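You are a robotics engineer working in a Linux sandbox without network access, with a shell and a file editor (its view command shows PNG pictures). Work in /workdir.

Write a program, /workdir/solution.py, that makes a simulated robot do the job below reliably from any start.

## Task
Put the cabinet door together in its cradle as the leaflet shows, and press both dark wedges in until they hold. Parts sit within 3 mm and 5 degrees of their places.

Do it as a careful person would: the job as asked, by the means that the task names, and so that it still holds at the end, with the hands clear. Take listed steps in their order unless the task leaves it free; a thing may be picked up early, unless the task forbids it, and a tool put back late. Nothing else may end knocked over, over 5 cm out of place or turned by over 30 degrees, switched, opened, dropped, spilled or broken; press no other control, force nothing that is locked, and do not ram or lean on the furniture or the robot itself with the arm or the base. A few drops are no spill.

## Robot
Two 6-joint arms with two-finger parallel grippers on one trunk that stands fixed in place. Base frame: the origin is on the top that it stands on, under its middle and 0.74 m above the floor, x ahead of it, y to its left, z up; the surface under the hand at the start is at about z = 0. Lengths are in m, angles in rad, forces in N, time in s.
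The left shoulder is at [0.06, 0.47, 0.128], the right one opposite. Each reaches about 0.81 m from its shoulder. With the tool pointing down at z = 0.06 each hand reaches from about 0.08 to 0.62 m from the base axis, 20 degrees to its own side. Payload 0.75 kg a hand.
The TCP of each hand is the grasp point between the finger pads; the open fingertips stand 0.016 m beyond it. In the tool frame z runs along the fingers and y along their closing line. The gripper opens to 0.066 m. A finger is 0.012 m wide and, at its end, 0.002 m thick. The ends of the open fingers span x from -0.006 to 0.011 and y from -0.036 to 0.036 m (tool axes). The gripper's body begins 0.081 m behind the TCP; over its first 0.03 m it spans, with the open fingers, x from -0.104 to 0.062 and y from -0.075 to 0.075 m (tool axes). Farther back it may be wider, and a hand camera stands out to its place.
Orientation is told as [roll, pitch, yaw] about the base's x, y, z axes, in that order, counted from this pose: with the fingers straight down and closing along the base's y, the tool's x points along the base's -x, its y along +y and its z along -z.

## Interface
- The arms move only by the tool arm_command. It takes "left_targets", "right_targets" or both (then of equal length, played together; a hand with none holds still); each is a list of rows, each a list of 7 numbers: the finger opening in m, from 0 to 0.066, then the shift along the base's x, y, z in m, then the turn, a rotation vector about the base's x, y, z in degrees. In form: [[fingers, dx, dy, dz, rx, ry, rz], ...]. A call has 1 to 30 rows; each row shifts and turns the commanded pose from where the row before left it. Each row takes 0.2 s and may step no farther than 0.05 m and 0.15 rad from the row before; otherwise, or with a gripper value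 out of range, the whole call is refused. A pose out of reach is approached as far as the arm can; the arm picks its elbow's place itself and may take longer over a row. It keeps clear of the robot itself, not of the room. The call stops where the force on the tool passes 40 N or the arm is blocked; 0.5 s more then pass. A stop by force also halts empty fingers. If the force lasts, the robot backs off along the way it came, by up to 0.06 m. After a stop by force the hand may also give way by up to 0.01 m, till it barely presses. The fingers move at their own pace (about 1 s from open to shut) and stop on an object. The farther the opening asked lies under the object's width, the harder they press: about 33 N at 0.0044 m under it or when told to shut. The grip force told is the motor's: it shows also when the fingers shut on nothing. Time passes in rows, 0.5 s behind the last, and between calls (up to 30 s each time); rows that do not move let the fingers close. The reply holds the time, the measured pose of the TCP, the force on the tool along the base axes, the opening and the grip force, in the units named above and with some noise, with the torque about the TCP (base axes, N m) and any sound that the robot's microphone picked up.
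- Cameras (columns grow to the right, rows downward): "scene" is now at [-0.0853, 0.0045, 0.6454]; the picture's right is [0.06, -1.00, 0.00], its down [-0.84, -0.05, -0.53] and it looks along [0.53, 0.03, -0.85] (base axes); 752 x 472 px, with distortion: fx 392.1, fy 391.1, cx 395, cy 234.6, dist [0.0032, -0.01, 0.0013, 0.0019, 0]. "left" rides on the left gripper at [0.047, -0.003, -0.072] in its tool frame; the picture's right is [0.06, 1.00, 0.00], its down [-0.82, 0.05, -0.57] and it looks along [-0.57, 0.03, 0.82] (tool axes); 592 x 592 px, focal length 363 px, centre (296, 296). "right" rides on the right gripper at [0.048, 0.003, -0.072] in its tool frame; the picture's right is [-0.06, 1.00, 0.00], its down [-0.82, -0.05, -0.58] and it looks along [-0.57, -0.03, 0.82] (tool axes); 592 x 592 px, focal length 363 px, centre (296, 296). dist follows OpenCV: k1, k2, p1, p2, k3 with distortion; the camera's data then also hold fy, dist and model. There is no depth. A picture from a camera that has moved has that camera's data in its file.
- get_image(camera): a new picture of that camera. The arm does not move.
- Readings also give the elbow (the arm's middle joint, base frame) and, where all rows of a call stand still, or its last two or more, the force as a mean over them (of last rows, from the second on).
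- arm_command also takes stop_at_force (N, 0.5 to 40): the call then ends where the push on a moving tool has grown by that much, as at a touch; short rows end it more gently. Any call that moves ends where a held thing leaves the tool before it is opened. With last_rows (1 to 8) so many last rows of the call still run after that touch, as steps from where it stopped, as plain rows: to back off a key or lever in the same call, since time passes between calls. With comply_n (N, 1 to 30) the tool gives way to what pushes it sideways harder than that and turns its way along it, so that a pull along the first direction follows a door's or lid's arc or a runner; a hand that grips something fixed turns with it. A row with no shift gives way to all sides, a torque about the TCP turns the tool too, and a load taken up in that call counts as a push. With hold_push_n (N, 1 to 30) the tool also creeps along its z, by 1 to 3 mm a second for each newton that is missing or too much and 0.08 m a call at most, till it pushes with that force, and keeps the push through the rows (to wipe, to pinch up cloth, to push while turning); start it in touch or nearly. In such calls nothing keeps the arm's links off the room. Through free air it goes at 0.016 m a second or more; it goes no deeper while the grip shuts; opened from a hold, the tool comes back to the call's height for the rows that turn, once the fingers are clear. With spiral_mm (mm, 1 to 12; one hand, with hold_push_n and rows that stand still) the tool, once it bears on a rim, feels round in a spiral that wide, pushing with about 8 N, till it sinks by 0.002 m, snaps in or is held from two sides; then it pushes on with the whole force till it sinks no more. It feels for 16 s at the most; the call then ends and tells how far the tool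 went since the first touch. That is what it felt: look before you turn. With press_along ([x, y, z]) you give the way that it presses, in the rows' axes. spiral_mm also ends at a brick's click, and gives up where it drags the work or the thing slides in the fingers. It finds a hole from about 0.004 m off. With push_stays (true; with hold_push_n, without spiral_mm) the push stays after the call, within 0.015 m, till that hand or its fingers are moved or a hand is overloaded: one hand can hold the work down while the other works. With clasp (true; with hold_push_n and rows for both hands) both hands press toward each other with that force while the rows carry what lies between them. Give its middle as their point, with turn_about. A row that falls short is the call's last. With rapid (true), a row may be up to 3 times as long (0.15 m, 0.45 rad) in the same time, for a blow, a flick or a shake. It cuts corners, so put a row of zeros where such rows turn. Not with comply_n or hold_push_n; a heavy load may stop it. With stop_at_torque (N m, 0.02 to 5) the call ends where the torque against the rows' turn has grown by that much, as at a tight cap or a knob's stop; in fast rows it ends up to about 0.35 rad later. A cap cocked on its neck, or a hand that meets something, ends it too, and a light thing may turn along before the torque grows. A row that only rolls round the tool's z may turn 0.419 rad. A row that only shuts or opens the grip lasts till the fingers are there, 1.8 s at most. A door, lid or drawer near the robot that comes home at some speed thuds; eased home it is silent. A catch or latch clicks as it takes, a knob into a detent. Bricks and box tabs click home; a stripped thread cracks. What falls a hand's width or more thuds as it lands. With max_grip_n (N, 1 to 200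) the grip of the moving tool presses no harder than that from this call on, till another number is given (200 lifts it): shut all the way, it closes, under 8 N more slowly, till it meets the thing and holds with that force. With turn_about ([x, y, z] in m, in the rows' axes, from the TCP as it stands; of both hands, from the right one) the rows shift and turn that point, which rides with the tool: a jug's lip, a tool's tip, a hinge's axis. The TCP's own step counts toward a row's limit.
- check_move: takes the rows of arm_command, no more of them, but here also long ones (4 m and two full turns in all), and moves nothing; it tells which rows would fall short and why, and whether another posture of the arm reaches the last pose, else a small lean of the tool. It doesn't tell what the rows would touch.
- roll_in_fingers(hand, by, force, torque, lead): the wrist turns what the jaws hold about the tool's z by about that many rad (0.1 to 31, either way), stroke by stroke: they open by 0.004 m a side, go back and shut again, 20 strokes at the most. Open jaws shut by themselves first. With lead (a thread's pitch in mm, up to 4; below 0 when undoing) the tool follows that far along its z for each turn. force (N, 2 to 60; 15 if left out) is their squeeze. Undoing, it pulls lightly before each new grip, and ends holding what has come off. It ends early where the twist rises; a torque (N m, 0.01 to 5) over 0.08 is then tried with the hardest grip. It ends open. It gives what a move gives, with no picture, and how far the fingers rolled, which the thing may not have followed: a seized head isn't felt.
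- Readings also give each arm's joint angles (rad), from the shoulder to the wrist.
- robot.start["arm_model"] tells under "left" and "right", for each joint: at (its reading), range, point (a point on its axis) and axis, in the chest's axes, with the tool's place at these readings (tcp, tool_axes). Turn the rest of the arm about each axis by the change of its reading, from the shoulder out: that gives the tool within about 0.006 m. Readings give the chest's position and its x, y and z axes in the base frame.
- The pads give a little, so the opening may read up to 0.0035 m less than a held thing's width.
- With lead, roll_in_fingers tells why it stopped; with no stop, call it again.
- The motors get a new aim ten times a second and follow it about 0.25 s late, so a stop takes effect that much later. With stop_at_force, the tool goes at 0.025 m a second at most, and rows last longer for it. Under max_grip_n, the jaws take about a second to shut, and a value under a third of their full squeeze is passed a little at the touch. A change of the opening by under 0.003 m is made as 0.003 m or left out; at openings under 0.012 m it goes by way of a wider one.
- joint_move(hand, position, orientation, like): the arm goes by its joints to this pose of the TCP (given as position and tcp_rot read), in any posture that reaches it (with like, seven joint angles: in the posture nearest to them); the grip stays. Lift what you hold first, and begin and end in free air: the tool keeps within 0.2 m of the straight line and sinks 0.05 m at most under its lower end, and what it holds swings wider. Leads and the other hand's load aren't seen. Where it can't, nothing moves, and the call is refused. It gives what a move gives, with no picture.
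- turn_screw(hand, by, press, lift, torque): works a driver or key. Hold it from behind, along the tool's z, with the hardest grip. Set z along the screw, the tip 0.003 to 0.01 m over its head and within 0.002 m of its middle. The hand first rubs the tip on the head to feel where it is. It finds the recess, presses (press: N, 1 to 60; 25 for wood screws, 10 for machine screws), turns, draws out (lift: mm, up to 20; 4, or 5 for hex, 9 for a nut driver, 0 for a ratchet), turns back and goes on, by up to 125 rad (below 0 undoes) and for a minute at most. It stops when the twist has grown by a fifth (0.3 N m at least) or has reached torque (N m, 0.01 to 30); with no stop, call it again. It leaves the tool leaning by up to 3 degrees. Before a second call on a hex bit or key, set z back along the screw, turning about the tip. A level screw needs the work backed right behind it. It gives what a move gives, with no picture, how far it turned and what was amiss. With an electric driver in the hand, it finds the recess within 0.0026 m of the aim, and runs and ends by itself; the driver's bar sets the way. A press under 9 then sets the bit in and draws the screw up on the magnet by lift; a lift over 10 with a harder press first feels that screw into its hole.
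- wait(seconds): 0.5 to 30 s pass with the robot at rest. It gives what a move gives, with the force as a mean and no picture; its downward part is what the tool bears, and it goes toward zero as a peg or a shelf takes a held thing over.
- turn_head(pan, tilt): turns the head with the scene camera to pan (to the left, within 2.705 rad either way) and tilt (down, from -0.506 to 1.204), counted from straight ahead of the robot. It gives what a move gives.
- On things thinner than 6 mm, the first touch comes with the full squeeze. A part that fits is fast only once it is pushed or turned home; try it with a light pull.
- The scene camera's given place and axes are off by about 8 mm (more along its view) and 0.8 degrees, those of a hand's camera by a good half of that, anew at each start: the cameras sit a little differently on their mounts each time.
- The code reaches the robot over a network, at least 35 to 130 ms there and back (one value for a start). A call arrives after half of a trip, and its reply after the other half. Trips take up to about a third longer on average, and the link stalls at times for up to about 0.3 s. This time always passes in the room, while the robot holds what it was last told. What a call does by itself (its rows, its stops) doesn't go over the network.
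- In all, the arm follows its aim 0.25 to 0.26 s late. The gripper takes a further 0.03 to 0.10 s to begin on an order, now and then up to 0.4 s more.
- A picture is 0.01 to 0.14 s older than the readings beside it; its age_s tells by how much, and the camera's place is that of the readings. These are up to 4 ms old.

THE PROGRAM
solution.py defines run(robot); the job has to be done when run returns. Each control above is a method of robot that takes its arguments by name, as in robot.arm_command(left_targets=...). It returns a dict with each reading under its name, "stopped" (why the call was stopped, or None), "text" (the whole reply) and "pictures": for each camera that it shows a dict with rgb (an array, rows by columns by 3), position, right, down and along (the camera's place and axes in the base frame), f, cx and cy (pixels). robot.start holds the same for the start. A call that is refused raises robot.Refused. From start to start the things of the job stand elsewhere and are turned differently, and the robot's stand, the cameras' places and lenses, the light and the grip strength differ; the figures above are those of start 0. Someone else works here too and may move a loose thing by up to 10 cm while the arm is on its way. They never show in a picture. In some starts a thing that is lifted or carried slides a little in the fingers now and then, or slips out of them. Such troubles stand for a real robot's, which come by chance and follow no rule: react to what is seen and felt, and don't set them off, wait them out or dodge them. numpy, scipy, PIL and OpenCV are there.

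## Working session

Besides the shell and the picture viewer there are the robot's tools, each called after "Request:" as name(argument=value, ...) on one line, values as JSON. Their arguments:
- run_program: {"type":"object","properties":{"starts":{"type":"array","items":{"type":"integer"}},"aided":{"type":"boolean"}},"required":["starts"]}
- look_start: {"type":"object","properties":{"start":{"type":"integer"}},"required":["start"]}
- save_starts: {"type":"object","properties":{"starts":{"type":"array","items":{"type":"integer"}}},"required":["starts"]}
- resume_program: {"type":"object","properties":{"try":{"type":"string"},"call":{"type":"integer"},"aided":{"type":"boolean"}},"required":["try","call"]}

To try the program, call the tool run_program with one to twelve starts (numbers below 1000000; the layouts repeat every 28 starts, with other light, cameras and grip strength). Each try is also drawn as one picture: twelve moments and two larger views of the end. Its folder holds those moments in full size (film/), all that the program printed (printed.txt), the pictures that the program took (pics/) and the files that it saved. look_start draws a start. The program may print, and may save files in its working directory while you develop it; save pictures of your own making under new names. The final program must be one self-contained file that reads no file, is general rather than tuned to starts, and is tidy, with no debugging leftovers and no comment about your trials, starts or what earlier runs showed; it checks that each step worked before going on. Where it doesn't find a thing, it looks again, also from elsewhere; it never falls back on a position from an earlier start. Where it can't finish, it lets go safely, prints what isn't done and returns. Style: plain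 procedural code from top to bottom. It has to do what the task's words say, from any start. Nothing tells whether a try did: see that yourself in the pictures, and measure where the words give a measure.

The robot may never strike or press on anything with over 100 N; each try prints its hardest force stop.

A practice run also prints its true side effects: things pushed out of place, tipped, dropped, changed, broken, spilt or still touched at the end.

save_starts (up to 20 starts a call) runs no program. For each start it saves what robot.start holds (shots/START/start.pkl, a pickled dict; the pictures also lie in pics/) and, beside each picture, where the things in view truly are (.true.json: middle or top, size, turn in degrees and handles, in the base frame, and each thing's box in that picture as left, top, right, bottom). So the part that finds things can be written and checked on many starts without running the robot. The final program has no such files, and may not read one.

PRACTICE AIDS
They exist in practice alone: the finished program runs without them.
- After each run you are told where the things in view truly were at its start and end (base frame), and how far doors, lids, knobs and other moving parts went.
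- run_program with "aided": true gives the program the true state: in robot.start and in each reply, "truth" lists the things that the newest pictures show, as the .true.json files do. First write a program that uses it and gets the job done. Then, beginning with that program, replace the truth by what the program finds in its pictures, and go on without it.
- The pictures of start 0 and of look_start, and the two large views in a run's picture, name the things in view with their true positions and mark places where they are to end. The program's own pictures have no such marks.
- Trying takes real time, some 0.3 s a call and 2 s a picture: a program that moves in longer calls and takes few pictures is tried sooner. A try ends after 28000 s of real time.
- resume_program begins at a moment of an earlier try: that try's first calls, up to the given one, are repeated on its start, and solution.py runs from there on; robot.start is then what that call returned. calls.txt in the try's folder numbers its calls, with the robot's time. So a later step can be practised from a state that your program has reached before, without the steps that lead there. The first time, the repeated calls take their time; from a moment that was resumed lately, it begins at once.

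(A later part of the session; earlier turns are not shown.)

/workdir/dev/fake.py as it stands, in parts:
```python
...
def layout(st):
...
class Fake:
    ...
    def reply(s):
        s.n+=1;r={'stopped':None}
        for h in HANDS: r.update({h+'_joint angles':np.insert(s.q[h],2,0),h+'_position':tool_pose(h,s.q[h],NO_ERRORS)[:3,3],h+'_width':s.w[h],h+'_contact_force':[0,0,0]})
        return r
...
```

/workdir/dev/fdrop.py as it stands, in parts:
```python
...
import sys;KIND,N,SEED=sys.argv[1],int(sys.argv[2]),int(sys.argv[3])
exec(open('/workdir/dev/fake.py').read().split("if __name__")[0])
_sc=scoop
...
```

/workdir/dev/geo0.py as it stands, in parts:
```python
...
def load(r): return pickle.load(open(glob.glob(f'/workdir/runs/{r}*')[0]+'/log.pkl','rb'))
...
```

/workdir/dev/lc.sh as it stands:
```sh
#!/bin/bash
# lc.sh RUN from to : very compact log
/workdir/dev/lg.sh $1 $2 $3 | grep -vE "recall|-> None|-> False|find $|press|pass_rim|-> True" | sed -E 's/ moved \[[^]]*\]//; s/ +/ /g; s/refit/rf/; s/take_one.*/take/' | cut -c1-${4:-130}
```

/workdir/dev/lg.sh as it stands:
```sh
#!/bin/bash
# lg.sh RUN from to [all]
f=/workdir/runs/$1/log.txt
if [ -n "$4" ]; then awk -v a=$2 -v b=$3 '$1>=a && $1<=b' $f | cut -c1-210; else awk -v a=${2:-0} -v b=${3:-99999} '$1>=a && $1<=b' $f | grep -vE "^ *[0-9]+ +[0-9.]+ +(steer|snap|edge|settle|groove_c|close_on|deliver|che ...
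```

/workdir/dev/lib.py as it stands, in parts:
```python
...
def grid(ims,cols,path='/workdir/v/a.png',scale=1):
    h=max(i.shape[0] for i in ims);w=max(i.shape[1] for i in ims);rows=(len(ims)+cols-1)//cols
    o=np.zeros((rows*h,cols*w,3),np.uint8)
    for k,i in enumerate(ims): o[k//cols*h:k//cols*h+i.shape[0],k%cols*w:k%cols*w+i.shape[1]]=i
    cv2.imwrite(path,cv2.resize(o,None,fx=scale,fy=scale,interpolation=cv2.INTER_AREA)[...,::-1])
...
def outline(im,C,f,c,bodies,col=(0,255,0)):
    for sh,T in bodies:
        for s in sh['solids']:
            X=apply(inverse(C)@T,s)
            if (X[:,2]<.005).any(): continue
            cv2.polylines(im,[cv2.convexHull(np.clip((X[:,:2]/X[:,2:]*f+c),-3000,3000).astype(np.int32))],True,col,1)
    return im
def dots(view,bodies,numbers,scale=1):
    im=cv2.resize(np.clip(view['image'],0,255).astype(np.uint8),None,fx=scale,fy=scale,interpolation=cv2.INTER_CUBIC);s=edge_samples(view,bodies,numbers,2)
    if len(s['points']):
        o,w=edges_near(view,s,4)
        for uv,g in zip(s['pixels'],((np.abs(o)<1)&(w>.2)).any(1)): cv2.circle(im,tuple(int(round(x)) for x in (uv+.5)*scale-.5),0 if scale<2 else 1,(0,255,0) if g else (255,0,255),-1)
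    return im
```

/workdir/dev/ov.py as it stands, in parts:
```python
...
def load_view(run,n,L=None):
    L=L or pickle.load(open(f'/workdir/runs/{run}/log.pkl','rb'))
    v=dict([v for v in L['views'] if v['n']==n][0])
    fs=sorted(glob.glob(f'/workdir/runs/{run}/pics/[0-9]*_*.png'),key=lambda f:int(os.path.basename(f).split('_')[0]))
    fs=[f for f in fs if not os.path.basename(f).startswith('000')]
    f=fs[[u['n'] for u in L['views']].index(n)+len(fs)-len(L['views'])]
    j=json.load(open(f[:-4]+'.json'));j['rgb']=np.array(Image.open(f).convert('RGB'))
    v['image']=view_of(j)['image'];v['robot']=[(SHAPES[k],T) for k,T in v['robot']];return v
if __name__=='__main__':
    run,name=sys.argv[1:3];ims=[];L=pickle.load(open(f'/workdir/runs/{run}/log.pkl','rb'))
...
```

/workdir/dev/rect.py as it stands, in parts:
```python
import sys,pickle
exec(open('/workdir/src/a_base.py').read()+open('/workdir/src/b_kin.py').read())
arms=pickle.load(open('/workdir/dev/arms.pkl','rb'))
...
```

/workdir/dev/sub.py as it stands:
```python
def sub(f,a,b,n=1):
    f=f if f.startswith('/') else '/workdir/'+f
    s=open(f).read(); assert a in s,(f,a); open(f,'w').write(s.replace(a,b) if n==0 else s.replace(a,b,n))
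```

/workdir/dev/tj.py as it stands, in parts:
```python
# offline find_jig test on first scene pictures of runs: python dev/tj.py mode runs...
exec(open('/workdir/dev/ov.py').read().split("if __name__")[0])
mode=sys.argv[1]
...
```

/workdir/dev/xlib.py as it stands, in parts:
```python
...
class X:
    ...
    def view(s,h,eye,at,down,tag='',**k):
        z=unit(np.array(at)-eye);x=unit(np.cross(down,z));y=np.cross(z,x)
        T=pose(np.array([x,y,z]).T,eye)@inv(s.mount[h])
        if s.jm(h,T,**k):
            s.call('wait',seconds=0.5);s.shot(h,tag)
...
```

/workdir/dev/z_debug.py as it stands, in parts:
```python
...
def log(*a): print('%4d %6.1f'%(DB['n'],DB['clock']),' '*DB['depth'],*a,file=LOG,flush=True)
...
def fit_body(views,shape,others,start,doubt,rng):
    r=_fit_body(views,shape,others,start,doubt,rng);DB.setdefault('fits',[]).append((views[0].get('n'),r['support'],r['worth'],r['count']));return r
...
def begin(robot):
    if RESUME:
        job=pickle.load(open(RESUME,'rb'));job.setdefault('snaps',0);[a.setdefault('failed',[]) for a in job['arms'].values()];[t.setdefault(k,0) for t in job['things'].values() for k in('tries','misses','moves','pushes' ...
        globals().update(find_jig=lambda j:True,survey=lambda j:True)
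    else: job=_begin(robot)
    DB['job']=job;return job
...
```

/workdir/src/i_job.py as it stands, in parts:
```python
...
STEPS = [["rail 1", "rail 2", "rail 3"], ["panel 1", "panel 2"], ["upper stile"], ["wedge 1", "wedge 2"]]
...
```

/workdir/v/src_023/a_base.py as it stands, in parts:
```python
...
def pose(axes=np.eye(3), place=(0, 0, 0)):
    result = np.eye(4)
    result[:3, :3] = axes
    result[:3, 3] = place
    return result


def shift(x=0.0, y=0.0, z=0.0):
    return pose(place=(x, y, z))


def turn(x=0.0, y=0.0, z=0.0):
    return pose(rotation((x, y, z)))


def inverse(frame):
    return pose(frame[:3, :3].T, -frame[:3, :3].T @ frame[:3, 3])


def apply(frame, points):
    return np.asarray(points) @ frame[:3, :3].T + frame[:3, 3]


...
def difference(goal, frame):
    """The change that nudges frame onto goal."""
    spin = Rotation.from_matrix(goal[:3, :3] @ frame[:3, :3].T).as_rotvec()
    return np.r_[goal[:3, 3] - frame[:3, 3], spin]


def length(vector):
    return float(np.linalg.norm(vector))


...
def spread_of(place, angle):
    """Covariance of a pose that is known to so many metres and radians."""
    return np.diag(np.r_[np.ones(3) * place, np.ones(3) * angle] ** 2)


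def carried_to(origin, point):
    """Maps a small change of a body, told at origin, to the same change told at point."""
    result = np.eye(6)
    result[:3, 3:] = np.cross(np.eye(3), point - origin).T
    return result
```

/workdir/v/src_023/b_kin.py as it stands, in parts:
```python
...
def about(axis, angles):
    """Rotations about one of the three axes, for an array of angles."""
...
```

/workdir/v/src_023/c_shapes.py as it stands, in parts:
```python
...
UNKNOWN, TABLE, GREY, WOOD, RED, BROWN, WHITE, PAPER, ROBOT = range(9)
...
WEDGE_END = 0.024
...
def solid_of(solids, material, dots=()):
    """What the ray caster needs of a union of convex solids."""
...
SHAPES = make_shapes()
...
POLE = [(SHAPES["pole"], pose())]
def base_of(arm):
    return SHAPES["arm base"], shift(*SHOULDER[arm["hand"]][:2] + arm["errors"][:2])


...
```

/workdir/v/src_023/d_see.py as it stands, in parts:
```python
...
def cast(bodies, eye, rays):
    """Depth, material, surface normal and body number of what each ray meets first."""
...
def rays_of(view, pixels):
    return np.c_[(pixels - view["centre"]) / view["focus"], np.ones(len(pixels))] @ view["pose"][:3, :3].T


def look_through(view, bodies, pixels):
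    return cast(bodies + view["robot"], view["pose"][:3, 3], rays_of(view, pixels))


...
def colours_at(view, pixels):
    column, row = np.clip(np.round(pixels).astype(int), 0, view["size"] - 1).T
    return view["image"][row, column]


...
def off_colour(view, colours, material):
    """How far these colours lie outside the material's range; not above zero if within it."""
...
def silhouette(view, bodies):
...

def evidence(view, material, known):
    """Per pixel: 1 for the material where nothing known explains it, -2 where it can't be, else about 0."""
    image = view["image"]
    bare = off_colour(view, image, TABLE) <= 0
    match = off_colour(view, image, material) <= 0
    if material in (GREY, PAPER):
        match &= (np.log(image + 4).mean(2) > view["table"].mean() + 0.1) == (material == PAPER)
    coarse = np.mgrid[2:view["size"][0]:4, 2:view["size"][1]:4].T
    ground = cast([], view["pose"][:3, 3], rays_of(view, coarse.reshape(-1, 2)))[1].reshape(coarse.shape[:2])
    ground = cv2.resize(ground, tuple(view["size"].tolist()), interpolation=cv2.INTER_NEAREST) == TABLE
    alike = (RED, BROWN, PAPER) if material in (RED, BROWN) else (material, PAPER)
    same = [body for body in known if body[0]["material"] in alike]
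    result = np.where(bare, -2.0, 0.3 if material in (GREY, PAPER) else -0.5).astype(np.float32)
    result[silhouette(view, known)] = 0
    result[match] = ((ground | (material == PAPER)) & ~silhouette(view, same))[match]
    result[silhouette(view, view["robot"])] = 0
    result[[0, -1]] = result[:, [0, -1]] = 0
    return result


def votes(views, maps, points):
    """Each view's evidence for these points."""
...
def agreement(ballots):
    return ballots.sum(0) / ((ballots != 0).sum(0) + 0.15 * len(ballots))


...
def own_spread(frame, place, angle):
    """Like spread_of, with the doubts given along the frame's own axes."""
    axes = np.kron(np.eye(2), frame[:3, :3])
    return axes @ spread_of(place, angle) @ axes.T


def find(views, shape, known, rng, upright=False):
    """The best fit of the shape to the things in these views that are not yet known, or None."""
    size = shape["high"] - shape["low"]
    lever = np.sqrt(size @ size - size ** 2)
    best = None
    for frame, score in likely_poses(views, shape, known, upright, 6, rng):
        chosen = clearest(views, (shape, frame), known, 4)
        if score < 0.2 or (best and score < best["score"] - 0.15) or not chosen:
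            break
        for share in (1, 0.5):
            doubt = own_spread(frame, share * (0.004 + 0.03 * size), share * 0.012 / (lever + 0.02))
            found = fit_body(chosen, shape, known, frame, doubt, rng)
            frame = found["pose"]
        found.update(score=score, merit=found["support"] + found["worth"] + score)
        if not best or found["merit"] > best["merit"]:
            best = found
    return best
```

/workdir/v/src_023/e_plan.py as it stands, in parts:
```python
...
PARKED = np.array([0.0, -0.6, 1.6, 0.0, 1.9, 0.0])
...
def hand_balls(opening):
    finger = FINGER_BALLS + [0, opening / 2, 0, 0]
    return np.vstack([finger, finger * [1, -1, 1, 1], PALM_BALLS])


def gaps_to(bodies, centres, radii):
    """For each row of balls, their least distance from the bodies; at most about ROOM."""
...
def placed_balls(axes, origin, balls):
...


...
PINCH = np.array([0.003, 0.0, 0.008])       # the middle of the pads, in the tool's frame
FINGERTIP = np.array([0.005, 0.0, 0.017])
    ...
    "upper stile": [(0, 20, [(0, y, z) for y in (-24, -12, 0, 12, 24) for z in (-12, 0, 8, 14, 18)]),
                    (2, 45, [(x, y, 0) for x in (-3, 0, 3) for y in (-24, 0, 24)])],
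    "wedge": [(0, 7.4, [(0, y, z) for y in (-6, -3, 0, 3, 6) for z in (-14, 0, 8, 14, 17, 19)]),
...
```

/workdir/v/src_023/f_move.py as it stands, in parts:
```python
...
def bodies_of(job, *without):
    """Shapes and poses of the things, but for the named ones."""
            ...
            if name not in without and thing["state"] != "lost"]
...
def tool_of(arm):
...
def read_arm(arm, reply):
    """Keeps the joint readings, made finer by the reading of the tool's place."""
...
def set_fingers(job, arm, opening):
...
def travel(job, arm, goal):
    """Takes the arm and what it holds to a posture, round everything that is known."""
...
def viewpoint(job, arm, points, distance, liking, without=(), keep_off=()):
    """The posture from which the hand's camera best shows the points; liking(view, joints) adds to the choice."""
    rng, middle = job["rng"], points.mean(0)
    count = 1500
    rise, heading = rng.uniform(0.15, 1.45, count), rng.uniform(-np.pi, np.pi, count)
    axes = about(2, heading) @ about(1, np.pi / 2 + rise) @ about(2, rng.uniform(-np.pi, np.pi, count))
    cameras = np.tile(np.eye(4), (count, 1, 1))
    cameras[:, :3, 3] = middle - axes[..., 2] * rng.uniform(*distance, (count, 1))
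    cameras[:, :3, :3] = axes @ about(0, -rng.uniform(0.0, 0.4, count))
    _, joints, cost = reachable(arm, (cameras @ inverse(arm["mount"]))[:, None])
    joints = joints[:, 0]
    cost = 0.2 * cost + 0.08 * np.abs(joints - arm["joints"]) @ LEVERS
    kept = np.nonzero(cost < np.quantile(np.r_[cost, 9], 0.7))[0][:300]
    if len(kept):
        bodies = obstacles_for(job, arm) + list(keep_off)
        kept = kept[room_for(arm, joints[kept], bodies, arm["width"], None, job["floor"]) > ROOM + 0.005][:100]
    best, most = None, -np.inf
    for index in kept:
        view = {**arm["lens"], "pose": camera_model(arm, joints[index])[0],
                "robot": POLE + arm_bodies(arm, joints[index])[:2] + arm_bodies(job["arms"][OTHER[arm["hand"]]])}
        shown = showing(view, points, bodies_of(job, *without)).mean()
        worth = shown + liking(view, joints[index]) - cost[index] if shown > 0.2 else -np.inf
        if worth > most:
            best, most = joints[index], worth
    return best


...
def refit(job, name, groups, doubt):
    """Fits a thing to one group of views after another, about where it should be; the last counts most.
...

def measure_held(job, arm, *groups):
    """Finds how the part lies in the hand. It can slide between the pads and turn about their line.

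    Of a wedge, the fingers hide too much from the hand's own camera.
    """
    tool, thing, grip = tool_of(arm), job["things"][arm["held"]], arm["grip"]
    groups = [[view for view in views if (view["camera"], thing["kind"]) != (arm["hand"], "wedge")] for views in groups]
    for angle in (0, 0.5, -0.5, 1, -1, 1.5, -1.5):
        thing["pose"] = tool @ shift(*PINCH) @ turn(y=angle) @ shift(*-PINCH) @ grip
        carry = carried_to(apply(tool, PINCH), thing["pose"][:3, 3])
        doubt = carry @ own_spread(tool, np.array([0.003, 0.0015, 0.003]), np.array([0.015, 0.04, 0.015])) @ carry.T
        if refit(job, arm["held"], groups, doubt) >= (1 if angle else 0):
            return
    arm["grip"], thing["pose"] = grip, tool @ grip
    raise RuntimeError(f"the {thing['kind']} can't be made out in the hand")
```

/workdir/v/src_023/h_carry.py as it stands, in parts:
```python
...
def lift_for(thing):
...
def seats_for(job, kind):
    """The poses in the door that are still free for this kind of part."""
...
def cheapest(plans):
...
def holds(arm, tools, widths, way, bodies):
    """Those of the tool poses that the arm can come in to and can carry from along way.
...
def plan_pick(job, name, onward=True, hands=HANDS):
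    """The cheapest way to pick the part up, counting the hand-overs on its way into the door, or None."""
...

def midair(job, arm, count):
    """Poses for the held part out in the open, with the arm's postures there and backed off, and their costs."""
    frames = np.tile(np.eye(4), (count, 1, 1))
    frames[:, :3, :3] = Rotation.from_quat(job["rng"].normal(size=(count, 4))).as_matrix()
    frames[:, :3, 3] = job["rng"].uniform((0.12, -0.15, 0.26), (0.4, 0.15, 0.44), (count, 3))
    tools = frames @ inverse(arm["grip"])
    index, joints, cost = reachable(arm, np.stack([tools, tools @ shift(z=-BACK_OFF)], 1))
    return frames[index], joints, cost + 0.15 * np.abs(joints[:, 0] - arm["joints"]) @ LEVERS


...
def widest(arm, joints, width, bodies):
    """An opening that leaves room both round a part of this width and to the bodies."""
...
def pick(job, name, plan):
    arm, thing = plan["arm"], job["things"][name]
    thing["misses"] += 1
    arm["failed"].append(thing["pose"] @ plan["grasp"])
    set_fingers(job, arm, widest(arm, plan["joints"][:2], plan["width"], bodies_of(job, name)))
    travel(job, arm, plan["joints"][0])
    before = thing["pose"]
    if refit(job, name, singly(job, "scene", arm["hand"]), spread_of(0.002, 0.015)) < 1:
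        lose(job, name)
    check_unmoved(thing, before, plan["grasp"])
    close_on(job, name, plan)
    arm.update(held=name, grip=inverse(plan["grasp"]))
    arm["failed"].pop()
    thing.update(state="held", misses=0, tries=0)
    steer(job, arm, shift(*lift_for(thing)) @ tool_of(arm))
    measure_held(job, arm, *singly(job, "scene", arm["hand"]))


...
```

View /workdir/v/a.png

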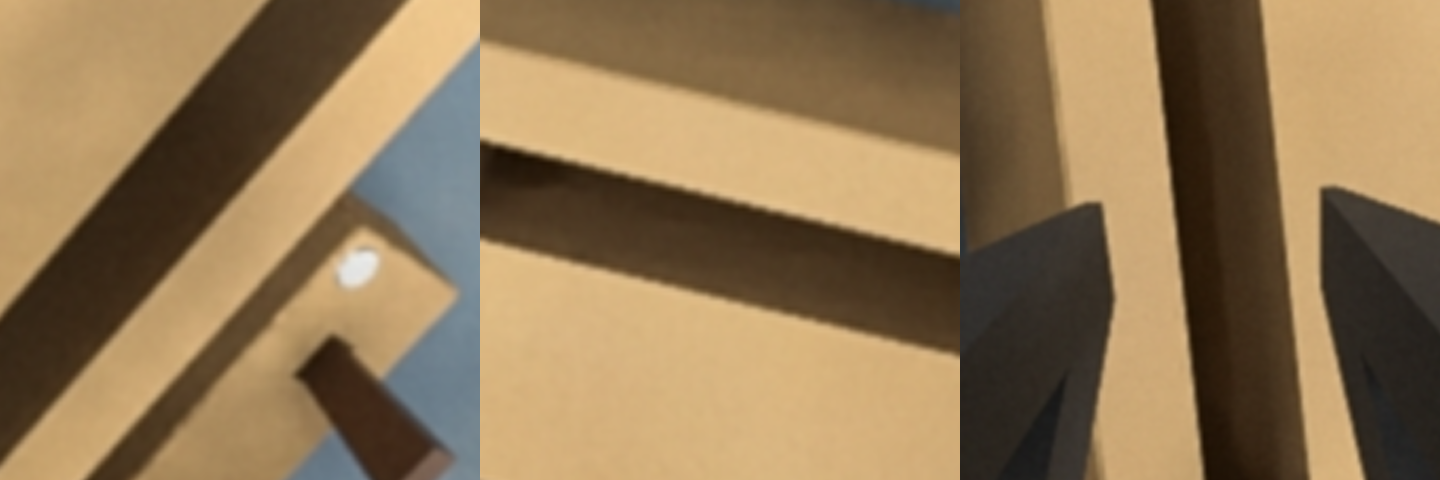

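```bash
cd /workdir && export OMP_NUM_THREADS=1 OPENBLAS_NUM_THREADS=1; cat > dev/brown.py <<'EOF'
exec(open('/workdir/dev/ov.py').read().split("if __name__")[0])
for run in sys.argv[1:]:
    L=pickle.load(open(f'/workdir/runs/{run}/log.pkl','rb'))
    vs=[v for v in L['views'] if v.get('fitted') and v['things'] and v['things']['panel 2']['state']=='placed' and v['things']['wedge 2']['state']=='loose' and not v['things']['wedge 2']['tumbled']]
    out={}
    for v in [u for u in vs if u['camera']=='scene'][:2]+[u for u in vs if u['camera']!='scene'][::2][:14]:
        v=load_view(run,v['n'],L);names=[k for k,t in v['things'].items() if t['state']!='lost'];B=bodies_of({'things':v['things']})
        px=np.mgrid[2:v['size'][0]:2,2:v['size'][1]:2].T;sh=px.shape[:2];px=px.reshape(-1,2).astype(float)
        d,m,nrm,own=look_through(v,B,px);c=colours_at(v,px)
        t=np.log(c+4)-v['table'];w=t[:,0]-t[:,2];r=t[:,0]-t[:,1]-.33*w;l=t.mean(1)
        er=lambda M:cv2.erode(M.reshape(sh).astype(np.uint8),np.ones((3,3))).ravel()>0
        for k,M in (('wedge',er(own==names.index('wedge 2'))),('darkwood',er(m==WOOD)&(off_colour(v,c,BROWN)<=0))):
            out.setdefault((v['camera'][0],k),[]).append(np.c_[w,r,l][M])
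    for k,x in sorted(out.items()):
        x=np.vstack(x)
        if len(x)>5: print(run[4:],k,len(x),*['%s %s'%(n,np.percentile(x[:,i],[5,50,95]).round(2)) for i,n in enumerate('wrl')])
EOF
python dev/brown.py 023_start124 023_start123 022_start60 022_start88 2>&1 | cut -c1-150
```

```text
start124 ('l', 'darkwood') 900 w [0.74 0.97 1.32] r [0.13 0.14 0.2 ] l [-1.62 -1.09 -0.71]
start124 ('r', 'darkwood') 3913 w [0.53 0.72 1.06] r [0.03 0.07 0.13] l [-1.31  0.22  0.39]
start124 ('r', 'wedge') 1186 w [0.6  0.7  1.06] r [0.13 0.16 0.18] l [-1.2  -0.4  -0.22]
start124 ('s', 'darkwood') 57 w [0.3  0.63 0.65] r [0.05 0.08 0.09] l [0.38 0.41 0.57]
start124 ('s', 'wedge') 6 w [0.75 0.9  0.98] r [0.15 0.16 0.17] l [-1.03 -0.89 -0.63]
start123 ('l', 'darkwood') 3357 w [0.56 0.61 1.14] r [0.05 0.08 0.17] l [-1.58  0.35  0.39]
start123 ('l', 'wedge') 111 w [-0.05  0.01  0.76] r [-0.02  0.    0.08] l [-0.13  0.07  0.18]
start123 ('r', 'darkwood') 4085 w [0.54 0.58 0.6 ] r [0.05 0.07 0.08] l [0.29 0.34 0.39]
start123 ('r', 'wedge') 318 w [0.74 0.86 1.48] r [0.07 0.08 0.3 ] l [-3.05 -1.11  0.19]
start60 ('l', 'darkwood') 3911 w [0.55 0.63 1.04] r [0.05 0.09 0.17] l [-1.29  0.31  0.36]
start60 ('l', 'wedge') 13 w [0.53 0.66 1.04] r [0.14 0.17 0.17] l [-1.09 -0.54 -0.26]
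start60 ('r', 'darkwood') 2700 w [0.6  0.62 1.27] r [0.08 0.09 0.15] l [-1.77  0.45  0.47]
start60 ('r', 'wedge') 285 w [0.64 0.99 1.1 ] r [0.15 0.17 0.18] l [-1.28 -1.06 -0.24]
start60 ('s', 'wedge') 12 w [0.59 0.83 0.97] r [0.15 0.16 0.17] l [-1.19 -0.9  -0.18]
start88 ('l', 'darkwood') 833 w [0.6  0.99 1.31] r [0.08 0.14 0.2 ] l [-2.24 -1.2   0.4 ]
start88 ('r', 'darkwood') 428 w [0.59 1.08 1.41] r [0.13 0.13 0.22] l [-2.89 -1.26 -0.37]
start88 ('r', 'wedge') 137 w [0.65 0.7  1.03] r [0.15 0.17 0.18] l [-1.13 -0.23  0.02]
```

```bash
cd /workdir && export OMP_NUM_THREADS=1 OPENBLAS_NUM_THREADS=1; dev/lc.sh 023_start123 632 712 150 | head -40; python - <<'EOF'
import pickle
L=pickle.load(open('/workdir/runs/023_start123/log.pkl','rb'))
print([(c[0],round(c[3]['right_width']*1000,1)) for c in L['calls'] if 660<=c[0]<=700])
print([(v['n'],v['camera']) for v in L['views'] if 660<=v['n']<=700])
EOF
```

```text
632 TEST DROP
633 TEXT heard: thud
633 TROUBLE test drop
646 find upper stile
646 -> score 1.08 s0.79 w0.62 n273 [206.74 0.65 9.87]
648 take
648 pick upper stile right clz ap[ 1. -0.3 0. ] pin[-3 24 0] cost 2.4
655 rf upper stile 1 654:s0.86 w0.67 n33 655:s0.82 w0.63 n79 seat [-101.8 -33.7 -190.5|124.0 7.3 -123.9]
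665 -> width 0.0448
669 rf upper stile 1 668:s0.88 w0.61 n37 669:s0.82 w0.61 n37 seat [-104.1 -36.6 -129.2|125.6 6.5 -121.6]
674 rf upper stile -1 674:s0.32 w0.13 n41 seat [-120.9 2.1 224.0|-65.2 -41.6 30.4]
674 rf upper stile -1 674:s0.25 w0.17 n41 seat [-129.1 -6.7 219.3|-51.4 -55.3 6.5]
674 rf upper stile -1 674:s0.27 w0.19 n27 seat [-113.4 12.5 222.4|-76.7 -25.3 54.2]
674 rf upper stile -1 674:s0.13 w0.13 n74 seat [-136.0 -11.8 209.7|-35.5 -66.4 -17.5]
674 rf upper stile -1 674:s0.24 w0.13 n69 seat [-108.3 21.9 215.1|-85.6 -6.3 77.5]
674 rf upper stile -1 674:s0.20 w0.16 n53 seat [-139.8 -12.0 197.4|-17.6 -74.8 -41.2]
674 rf upper stile -1 674:s0.28 w0.14 n40 seat [-107.1 27.9 203.7|-91.4 15.5 100.1]
674 TROUBLE the upper stile can't be made out in the hand
678 rf upper stile -1 678:s0.27 w0.11 n56 seat [-179.3 -139.4 226.3|-84.6 -14.5 55.5]
678 rf upper stile -1 678:s0.13 w0.16 n43 seat [-187.5 -148.6 230.2|-75.1 -33.3 32.3]
678 rf upper stile -1 678:s0.13 w0.11 n42 seat [-174.0 -132.0 217.2|-91.0 6.8 78.2]
678 rf upper stile -1 678:s0.40 w0.21 n39 seat [-196.7 -157.3 227.7|-62.8 -49.7 8.9]
678 rf upper stile -1 678:s0.25 w0.13 n65 seat [-173.0 -128.2 204.9|-93.6 30.7 100.0]
678 rf upper stile -1 678:s0.26 w0.16 n31 seat [-204.6 -163.4 219.5|-47.9 -63.7 -14.6]
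678 rf upper stile -1 678:s0.38 w0.20 n42 seat [-176.5 -128.9 192.5|-91.7 57.2 120.5]
678 TROUBLE the upper stile can't be made out in the hand
686 rf upper stile -1 686:s0.21 w0.17 n50 seat [-169.7 45.7 219.5|-40.1 3.0 100.8]
686 rf upper stile -1 686:s0.13 w0.07 n60 seat [-169.1 34.0 224.8|-36.5 -5.8 73.3]
686 rf upper stile -1 686:s0.18 w0.11 n42 seat [-175.9 54.7 212.5|-42.4 13.2 128.3]
686 rf upper stile -1 686:s0.15 w0.08 n58 seat [-174.1 22.4 227.3|-31.8 -13.5 45.6]
686 rf upper stile -1 686:s0.17 w0.11 n38 seat [-186.1 58.7 205.7|-43.0 25.1 155.4]
686 rf upper stile -1 686:s0.21 w0.11 n40 seat [-183.6 13.7 226.2|-26.1 -20.0 17.9]
686 rf upper stile -1 686:s0.19 w0.09 n104 seat [-197.8 56.8 200.6|36.7 -34.8 -161.6]
686 TROUBLE the upper stile can't be made out in the hand
689 STOPPED joint_move stopped (right hand): the force on the tool passed its limit at 59 N (the readings are from after the stop); the commanded pose
689 TROUBLE a move was stopped: stopped (right hand): the force on the tool passed its limit at 59 N (the readings are from after the stop); the comma
689 set_down 
690 STOPPED joint_move stopped (right hand): the force on the tool passed its limit at 55 N (the readings are from after the stop); the commanded pose
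690 TROUBLE a move was stopped: stopped (right hand): the force on the tool passed its limit at 55 N (the readings are from after the stop); the comma
690 set_down 
[(660, 66.0), (661, 66.0), (662, 66.0), (663, 66.0), (664, 44.8), (665, 44.8), (666, 44.8), (667, 44.8), (670, 44.8), (671, 44.8), (672, 36.2), (673, 36.2), (675, 36.1), (676, 36.1), (677, 36.1), (679, 36.1), (680, 36.1), (681, 36.1), (682, 36.1), (683, 36.1), (684, 36.1), (685, 36.1), (687, 36.1), (688, 36.1), (689, 34.4), (690, 34.6), (691, 34.6), (692, 32.8), (693, 32.8), (694, 32.8), (695, 32.8), (696, 32.8), (697, 41.6), (698, 32.3), (699, 32.3), (700, 32.3)]
[(668, 'scene'), (669, 'right'), (674, 'scene'), (678, 'scene'), (686, 'scene')]
```

```bash
cd /workdir && export OMP_NUM_THREADS=1 OPENBLAS_NUM_THREADS=1; python - <<'EOF'
exec(open('/workdir/dev/ov.py').read().split("if __name__")[0])
ims=[]
for n in (668,674,686):
    v=load_view('023_start123',n);ims.append(np.clip(v['image'],0,255).astype(np.uint8)[:,130:660])
grid(ims,3,scale=.9)
EOF
```

```text
(no output)
```

View /workdir/v/a.png

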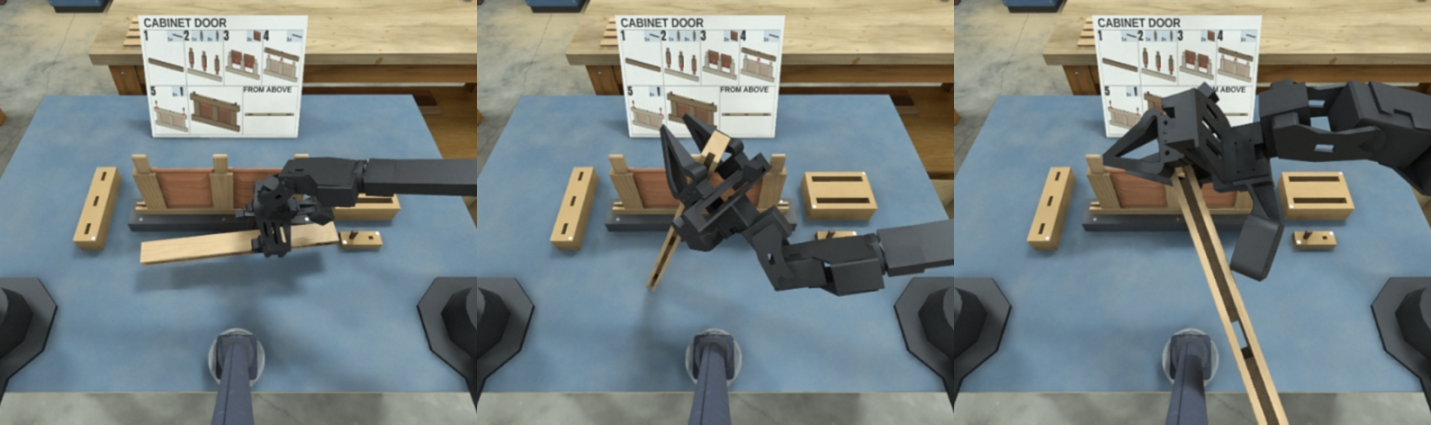

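```bash
cd /workdir && export OMP_NUM_THREADS=1 OPENBLAS_NUM_THREADS=1; python - <<'EOF'
import pickle,glob,collections
# width changes while something is held
for f in sorted(glob.glob('/workdir/runs/02[0-3]_*/log.pkl')):
    L=pickle.load(open(f,'rb'))
    for h in ('left','right'):
        prev=None;shut=0
        for c in L['calls']:
            rows=c[2].get(h+'_targets')
            if rows: shut=shut+1 if rows[-1][0]==0 else 0
            elif shut: shut+=1
            w=c[3][h+'_width']
            if shut>2 and prev>.003 and w>.003 and abs(w-prev)>.0015: print(f.split('/')[-2],h,c[0],round(prev*1000,1),round(w*1000,1))
            prev=w
EOF
```

```text
023_start123 right 672 44.8 36.2
023_start123 right 689 36.1 34.4
023_start123 right 692 34.6 32.8
023_start123 right 697 32.8 41.6
023_start123 right 698 41.6 32.3
```

```bash
cd /workdir && export OMP_NUM_THREADS=1 OPENBLAS_NUM_THREADS=1; python - <<'EOF'
exec(open('dev/sub.py').read())
sub('src/a_base.py','''    result = np.eye(4)
    result[:3, :3] = axes
    result[:3, 3] = place
    return result
''','''    """A pose, or an array of poses for an array of axes."""
    result = np.zeros(np.shape(axes)[:-2] + (4, 4))
    result[..., :3, :3], result[..., :3, 3], result[..., 3, 3] = axes, place, 1
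    return result
''')
sub('src/f_move.py','''    cameras = np.tile(np.eye(4), (count, 1, 1))
    cameras[:, :3, 3] = middle - axes[..., 2] * rng.uniform(*distance, (count, 1))
    cameras[:, :3, :3] = axes @ about(0, -rng.uniform(0.0, 0.4, count))
''','''    places = middle - axes[..., 2] * rng.uniform(*distance, (count, 1))
    cameras = pose(axes @ about(0, -rng.uniform(0.0, 0.4, count)), places)
''')
sub('src/h_carry.py','''    frames = np.tile(np.eye(4), (count, 1, 1))
    frames[:, :3, :3] = Rotation.from_quat(job["rng"].normal(size=(count, 4))).as_matrix()
    frames[:, :3, 3] = job["rng"].uniform((0.12, -0.15, 0.26), (0.4, 0.15, 0.44), (count, 3))
''','''    frames = pose(Rotation.from_quat(job["rng"].normal(size=(count, 4))).as_matrix(),
                  job["rng"].uniform((0.12, -0.15, 0.26), (0.4, 0.15, 0.44), (count, 3)))
''')
# recesses
sub('src/d_see.py','''def evidence(view, material, known):''','''def in_recess(view, bodies, mask):
    """Those of the masked pixels that look into a slot or groove, where wood is as dark as a wedge."""
    eye, rays = view["pose"][:3, 3], rays_of(view, np.argwhere(mask)[:, ::-1])
    fronts = eye + rays * (cast(bodies, eye, rays)[0][:, None] - 0.0015)
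    sunk = np.zeros(mask.shape, np.uint8)
    for shape, frame in bodies:
        local = apply(inverse(frame), fronts)
        sunk[mask] |= ((local > shape["low"]) & (local < shape["high"])).all(1)
    return cv2.dilate(sunk, np.ones((5, 5), np.uint8)) > 0


def evidence(view, material, known):''')
sub('src/d_see.py','''    result[silhouette(view, view["robot"])] = 0
''','''    if material == BROWN:
        result[in_recess(view, [body for body in known if body[0]["material"] == WOOD], result == 1)] = 0
    result[silhouette(view, view["robot"])] = 0
''')
sub('src/d_see.py','''def find(views, shape, known, rng, upright=False):''','''def resting(shape, frame, known):
    """Whether the shape lies on the table or on a known thing, neither floating nor sunk into it."""
    points = apply(frame, shape["points"])
    return -0.0035 < min(gaps_to(known, points[None], 0.0)[0], points[:, 2].min()) < 0.0035


def find(views, shape, known, rng, upright=False):''')
sub('src/d_see.py','''        found.update(score=score, merit=''','''        if shape["material"] == BROWN and not resting(shape, frame, known):
            found["support"] /= 2
        found.update(score=score, merit=''')
sub('src/e_plan.py','''for x in (-3, 0, 3) for y in (-24, 0, 24)])''','''for x in (-1, 1) for y in (-20, -8, 8, 20)])''')
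sub('src/h_carry.py','''def midair(job, arm, count):''','''def plan_tweeze(job, name):
    """How to take a wedge out of a tight place with the very fingertips, at any slant that there is room for."""
    thing, rng, count = job["things"][name], job["rng"], 5000
    bodies, plans = bodies_of(job, name), []
    for (axis, width), slack in itertools.product(enumerate((0.0074, 0.009, 2 * WEDGE_END)), (0.008, 0.013)):
        lines = np.outer(rng.choice([-1, 1], count), np.eye(3)[axis])
        ways = (rng.normal(size=(count, 3)) * 0.6 - thing["pose"][2, :3]) * (lines == 0)
        ways /= np.linalg.norm(ways, axis=1)[:, None]
        depth, along = rng.uniform(-0.0005, 0.004, count), rng.uniform(-0.021, 0.021, count) * (axis < 2)
        square = pose(np.stack([np.cross(lines, ways), lines, ways], 2), depth[:, None] * ways + np.outer(along, (0, 0, 1)))
        slant = rng.normal(size=(count, 3)) * [1, 0, 1] * 0.002 / width
        grasps = square @ pose(Rotation.from_rotvec(slant).as_matrix()) @ shift(*-FINGERTIP)
        tools, balls = thing["pose"] @ grasps, hand_balls(width + slack)
        placed = placed_balls(tools[:, :3, :3], tools[:, :3, 3], balls)
        room = np.minimum(gaps_to(bodies, placed, balls[:, 3]) + 0.001,
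                          gaps_to([(SHAPES["wedge"], thing["pose"])], placed, balls[:, 3]))
        costs = (-600 * np.minimum(room, 0.004) - 300 * depth + 20 * np.abs(along)
                 + 1.5 * np.linalg.norm(slant, axis=1) + 2 * tools[:, 2, 2])
        kept = np.nonzero((room > 0.0015) & ((placed[..., 2] - balls[:, 3]).min(1) > 0.001))[0]
        for arm in job["arms"].values():
            index, joints, cost = holds(arm, tools[kept], np.full(len(kept), width + slack - 0.01), lift_for(thing), bodies)
            plans += [{"cost": costs[k] + extra, "arm": arm, "grasp": grasps[k], "hold": square[k] @ shift(*-FINGERTIP),
                       "width": width, "opening": width + slack, "joints": chain}
                      for k, chain, extra in zip(kept[index], joints, cost)]
    return cheapest(plans)


def midair(job, arm, count):''')
sub('src/h_carry.py','''    set_fingers(job, arm, widest(arm, plan["joints"][:2], plan["width"], bodies_of(job, name)))
    travel(job, arm, plan["joints"][0])
    before''','''    set_fingers(job, arm, plan.get("opening") or widest(arm, plan["joints"][:2], plan["width"], bodies_of(job, name)))
    travel(job, arm, plan["joints"][0])
    before''')
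sub('src/h_carry.py','''    arm.update(held=name, grip=inverse(plan["grasp"]))
    arm["failed"].pop()''','''    arm.update(held=name, grip=inverse(plan.get("hold", plan["grasp"])))
    arm["failed"].pop()''')
EOF
cat > dev/ftw.py <<'EOF'
# offline: share of fallen-wedge poses with a plan. python dev/ftw.py n seed
import sys;N,SEED=int(sys.argv[1]),int(sys.argv[2])
exec(open('/workdir/dev/fake.py').read().split("if __name__")[0])
rng=np.random.default_rng(SEED);cnt={'pick':0,'tweeze':0,'none':0}
for it in range(N):
    st=int(rng.choice([1,6,14,7,20,22,5,12]));t0=time.time()
    R=Fake(st);job=begin(R);job['jig'],job['things']=layout(st);th=job['things']
    for t in th.values(): t.update(tries=0,misses=0,moves=0,pushes=0,puts=0,fast=False,tumbled=False)
    for a in job['arms'].values(): R.q[a['hand']]=PARKED.copy();read_arm(a,R.reply());a['aim']=PARKED.copy()
    name=['wedge 1','wedge 2'][it%2]
    for n in sum(STEPS,[]):
        if n==name: break
        if n not in th: th[n]=dict(th['rail 1'])
        s=seats_for(job,th[n]['kind'])[0];th[n].update(pose=s,seat=s,state='placed',fast=True)
    t=th[name];shape=SHAPES['wedge'];home=t['pose'][:3,3].copy()
    while True:
        rest=[turn(y=np.pi/2),turn(y=-np.pi/2),turn(x=np.pi/2+.0624),turn(x=-np.pi/2-.0624)][rng.integers(4)]
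        T=turn(z=rng.uniform(-np.pi,np.pi))@rest
        T[:3,3]=home+[.03,.03,0]+rng.normal(size=3)*.06;T[2,3]=-(T[2,:3]@np.vstack(shape['solids']).T).min()
        P=apply(T,shape['points']);g=gaps_to(bodies_of(job,name)+POLE+[base_of(a) for a in job['arms'].values()],P[None],np.zeros(len(P)))[0]
        if 0<g<.012 and P[:,1].min()>-.57: break
    t.update(pose=T)
    p=plan_pick(job,name);t1=time.time();q=None if p else plan_tweeze(job,name)
    cnt['pick' if p else 'tweeze' if q else 'none']+=1
    L=inverse(job['jig'])@T
    if not p:
        s=''
        if q:
            G=T@q['grasp'];s='%s %.1f w%.0f o%.0f z%s tip%s sl%.0f'%(q['arm']['hand'][0],q['cost'],q['width']*1000,q['opening']*1000,G[:3,2].round(1),(apply(q['grasp'],FINGERTIP)*1000).round(),np.degrees(length(difference(q['grasp'],q['hold'])[3:])))
        print(st,name[-1],(L[:2,3]*1000).round(),'dir %.0f gap %.0f'%(np.degrees(np.arctan2(L[1,2],L[0,2]))%180,g*1000),s or 'NONE','%.1fs'%(time.time()-t1),flush=True)
print(cnt)
EOF
python dev/ftw.py 50 1
```

```text
7 2 [ -33. -320.] dir 73 gap 5 r -2.0 w48 o56 z[ 0.2 -0.2 -1. ] tip[0. 1. 0.] sl6 4.4s
20 1 [ -52. -180.] dir 90 gap 9 r -4.4 w48 o61 z[ 0.3  0.  -1. ] tip[-2. -1.  0.] sl1 5.2s
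7 1 [ -20. -264.] dir 64 gap 6 r -4.1 w48 o56 z[-0.2  0.1 -1. ] tip[ 2. -0.  0.] sl1 4.7s
6 1 [ -28. -260.] dir 47 gap 0 r -4.0 w7 o20 z[ 0.2  0.1 -1. ] tip[0. 4. 5.] sl13 5.0s
7 1 [ -25. -314.] dir 56 gap 4 r -1.2 w7 o15 z[ 0.2 -0.4 -0.9] tip[0. 0. 4.] sl23 4.1s
12 1 [ -75. -259.] dir 14 gap 0 r -5.1 w48 o61 z[-0. -0. -1.] tip[0. 4. 0.] sl3 8.1s
6 1 [ -32. -324.] dir 117 gap 2 r -2.1 w7 o15 z[ 0.1 -0.1 -1. ] tip[ 0.  3. -8.] sl18 4.5s
7 1 [ -25. -253.] dir 134 gap 1 r -3.7 w9 o22 z[ 0.1 -0.1 -1. ] tip[ 1.  0. -0.] sl7 4.7s
22 1 [ -34. -342.] dir 66 gap 4 r -4.3 w48 o61 z[ 0.2 -0.  -1. ] tip[ 1. -4.  0.] sl3 5.8s
5 1 [ -24. -292.] dir 96 gap 11 r -4.5 w48 o61 z[ 0.2  0.  -1. ] tip[2. 0. 0.] sl1 4.0s
5 1 [ -20. -308.] dir 91 gap 9 r -4.4 w48 o61 z[ 0.2  0.  -1. ] tip[-2. -0.  0.] sl2 4.5s
5 2 [ -14. -338.] dir 84 gap 3 r -4.6 w48 o61 z[ 0.3 -0.1 -0.9] tip[-1. -3.  0.] sl4 4.5s
5 1 [ -24. -255.] dir 78 gap 11 r -2.7 w9 o17 z[ 0.2  0.1 -1. ] tip[  0.   0. -15.] sl10 3.3s
1 1 [ -34. -320.] dir 97 gap 7 r -4.7 w48 o61 z[ 0.1  0.1 -1. ] tip[ 0. -4.  0.] sl6 2.9s
12 2 [-138. -398.] dir 143 gap 6 r -3.2 w9 o17 z[-0.4  0.2 -0.9] tip[  2.   0. -19.] sl2 3.4s
{'pick': 35, 'tweeze': 15, 'none': 0}
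```

```bash
cd /workdir && export OMP_NUM_THREADS=1 OPENBLAS_NUM_THREADS=1; python - <<'EOF'
exec(open('dev/sub.py').read())
s=open('src/f_move.py').read()
i=s.index('def measure_held(')
s=s[:i]+'''def other_poses(job, arm, views):
    """Where the held part may have got to, by turning about the line of the pads and by sliding between them."""
    tool, grip, rng = tool_of(arm), arm["grip"], job["rng"]
    shape = SHAPES[job["things"][arm["held"]]["kind"]]
    angles = np.r_[0.5, -0.5, 1, -1, 1.5, -1.5, rng.uniform(-np.pi, np.pi, 5000)]
    slides = (PINCH - apply(grip, rng.uniform(shape["low"], shape["high"], (len(angles), 3)))) * [1, 0, 1]
    slides[:6] = 0
    frames = tool @ pose(about(1, angles), PINCH) @ pose(about(1, 0 * angles), slides - PINCH) @ grip
    yield from frames[:6]
    maps = [evidence(view, shape["material"], bodies_of(job, arm["held"])) for view in views]
    points = shape["skin"][:60] @ np.swapaxes(frames[:, :3, :3], 1, 2) + frames[:, None, :3, 3]
    yield from frames[np.argsort(-agreement(votes(views, maps, points)).mean(1))[:4]]


def measure_held(job, arm, *groups):
    """Finds how the part lies in the hand. Of a wedge, the fingers hide too much from the hand's own camera."""
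    tool, thing, grip = tool_of(arm), job["things"][arm["held"]], arm["grip"]
    groups = [[view for view in views if (view["camera"], thing["kind"]) != (arm["hand"], "wedge")] for views in groups]
    for number, frame in enumerate(itertools.chain([tool @ grip], other_poses(job, arm, sum(groups, [])))):
        thing["pose"], carry = frame, carried_to(apply(tool, PINCH), frame[:3, 3])
        doubt = carry @ own_spread(tool, np.array([0.003, 0.0015, 0.003]), np.array([0.015, 0.04, 0.015])) @ carry.T
        if refit(job, arm["held"], groups, doubt) >= (1 if number else 0):
            return
    arm["grip"], thing["pose"] = grip, tool @ grip
    raise RuntimeError(f"the {thing['kind']} can't be made out in the hand")
'''
open('src/f_move.py','w').write(s)
EOF
cat > dev/slid.py <<'EOF'
exec(open('/workdir/dev/ov.py').read().split("if __name__")[0])
run='023_start123';ims=[]
for n in (674,678,686):
    job=pickle.load(open(f'/workdir/runs/{run}/ck_{n:04d}.pkl','rb'));v=load_view(run,n);arm=job['arms']['right'];g=arm['grip']
    t=time.time()
    try: measure_held(job,arm,[v]);print(n,'pinch',(apply(inverse(arm['grip']),PINCH)*1000).round(),'closing',inverse(arm['grip'])[:3,1].round(2),'%.1fs'%(time.time()-t))
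    except RuntimeError as e: print(n,e)
    th=job['things']['upper stile'];ims.append(dots(v,[(SHAPES['upper stile'],th['pose'])]+bodies_of(job,'upper stile'),[0])[:,130:660])
grid(ims,3,scale=.9)
EOF
python dev/slid.py
```

```text
674 the upper stile can't be made out in the hand
678 the upper stile can't be made out in the hand
686 pinch [-4. 26.  0.] closing [ 0.03  0.   -1.  ] 0.6s
```

```bash
cd /workdir && export OMP_NUM_THREADS=1 OPENBLAS_NUM_THREADS=1; cat > dev/slid.py <<'EOF'
exec(open('/workdir/dev/ov.py').read().split("if __name__")[0])
run='023_start123';ims=[]
for n in (674,678,686):
    job=pickle.load(open(f'/workdir/runs/{run}/ck_{n:04d}.pkl','rb'));v=load_view(run,n);arm=job['arms']['right'];g=arm['grip']
    S=SHAPES['upper stile'];B=bodies_of(job,'upper stile');im=np.clip(v['image'],0,255).astype(np.uint8).copy()
    for T in list(other_poses(job,arm,[v]))[6:]:
        outline(im,v['pose'],v['focus'],v['centre'],[(solid_of([np.vstack(S['solids'])],WOOD),T)])
        r=fit_body([v],S,B,T,spread_of(.008,.1),job['rng']);r=fit_body([v],S,B,r['pose'],spread_of(.003,.03),job['rng'])
        G=inverse(r['pose'])@tool_of(arm);print(n,(apply(inverse(T)@tool_of(arm),PINCH)*1000).round(),'->',(apply(G,PINCH)*1000).round(),G[:3,1].round(2),'%.2f'%r['support'],r['count'])
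    ims.append(im[:,130:660])
grid(ims,3,scale=.9)
EOF
python dev/slid.py
```

```text
674 [  1. 198.   0.] -> [-29. 193.  12.] [ 0.05  0.02 -1.  ] 0.14 39
674 [ -6. 164.   0.] -> [-36. 153.  24.] [ 0.05  0.1  -0.99] 0.20 46
674 [-10. 155.   0.] -> [-39. 154.  15.] [ 0.02  0.09 -1.  ] 0.16 47
674 [  5. 185.   1.] -> [-12. 169.  36.] [ 0.04  0.09 -0.99] 0.10 46
678 [  -1. -191.   -0.] -> [  20. -202.  -18.] [ 0.02  0.09 -1.  ] 0.08 47
678 [   2. -186.    0.] -> [   6. -191.   -3.] [ 0.03 -0.01 -1.  ] 0.08 57
678 [  5. 198.   1.] -> [-38. 207. -46.] [ 0.05 -0.21 -0.98] 0.02 44
678 [  -2. -197.   -0.] -> [  33. -203.   -1.] [ 0.05  0.01 -1.  ] 0.28 37
686 [   0. -163.   -0.] -> [  -5. -153.   12.] [ 0.08  0.   -1.  ] 0.26 31
686 [  -8. -135.   -0.] -> [  -9. -133.   -5.] [-0.03 -0.   -1.  ] 0.23 37
686 [  -4. -158.   -0.] -> [   6. -154.   19.] [ 0.04 -0.11 -0.99] 0.47 29
686 [  -2. -173.   -0.] -> [   9. -169.   12.] [-0.01 -0.06 -1.  ] 0.54 10
```

View /workdir/v/a.png

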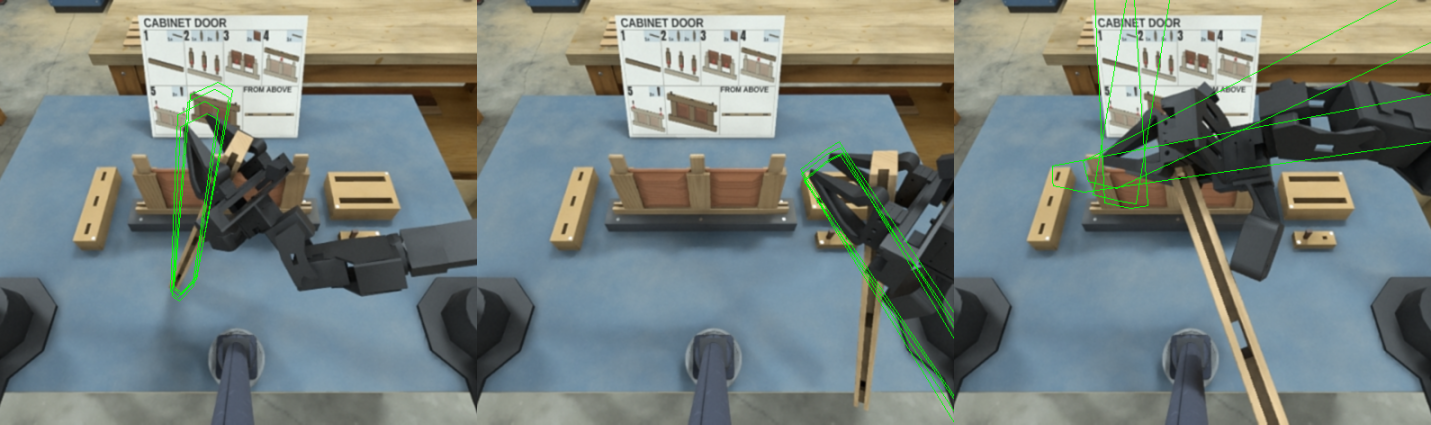

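```bash
cd /workdir && export OMP_NUM_THREADS=1 OPENBLAS_NUM_THREADS=1; python - <<'EOF'
s=open('src/f_move.py').read()
i=s.index('def other_poses(');j=s.index('def measure_held(')
s=s[:i]+'''def other_poses(job, arm, views):
    """Where the held part may have got to, by turning about the line of the pads or by sliding between the fingers."""
    tool, grip, rng, count = tool_of(arm), arm["grip"], job["rng"], 15000
    for angle in (0.5, -0.5, 1, -1, 1.5, -1.5):
        yield tool @ shift(*PINCH) @ turn(y=angle) @ shift(*-PINCH) @ grip
    shape = SHAPES[job["things"][arm["held"]]["kind"]]
    touches = apply(grip, rng.uniform(shape["low"], shape["high"], (count, 3))) * [1, 0, 1]
    frames = (tool @ pose(about(1, rng.uniform(-np.pi, np.pi, count)), np.outer(rng.uniform(-0.06, 0.008, count), (0, 0, 1)))
              @ pose(about(1, np.zeros(count)), -touches) @ grip)
    maps = [evidence(view, shape["material"], bodies_of(job, arm["held"])) for view in views]
    points = (shape["skin"][:60] @ np.swapaxes(frames[:, :3, :3], 1, 2) + frames[:, None, :3, 3]).astype(np.float32)
    yield from frames[np.argsort(-agreement(votes(views, maps, points)).mean(1))[:4]]


'''+s[j:]
open('src/f_move.py','w').write(s)
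EOF
python dev/slid.py
```

```text
674 [-53. 200.  -1.] -> [-49. 188. -14.] [ 0.33 -0.01 -0.94] 0.85 50
674 [-55. 187.  -1.] -> [-49. 186. -16.] [ 0.33 -0.01 -0.94] 0.85 51
674 [-48. 181.  -1.] -> [-50. 185. -17.] [ 0.34 -0.01 -0.94] 0.84 53
674 [-56. 193.  -1.] -> [-49. 187. -15.] [ 0.33 -0.01 -0.94] 0.85 50
678 [-47. 212.  -1.] -> [-52. 205. -17.] [ 0.28 -0.05 -0.96] 0.61 53
678 [-53. 187.  -1.] -> [-50. 182. -20.] [ 0.33 -0.   -0.94] 0.72 54
678 [  58. -161.    2.] -> [  68. -152.   -8.] [ 0.06  0.12 -0.99] 0.37 57
678 [  55. -202.    2.] -> [  50. -202.  -10.] [-0.17 -0.   -0.99] 0.28 50
686 [-56. 180.  -1.] -> [-52. 182.  -9.] [ 0.26 -0.01 -0.97] 0.69 55
686 [-56. 133.  -1.] -> [-56. 135.   6.] [ 0.06  0.04 -1.  ] 0.43 53
686 [  65. -111.    2.] -> [  54. -109.  -34.] [-0.25  0.16 -0.95] 0.52 91
686 [-47. 109.  -1.] -> [-53. 101. -26.] [ 0.25 -0.12 -0.96] 0.54 92
```

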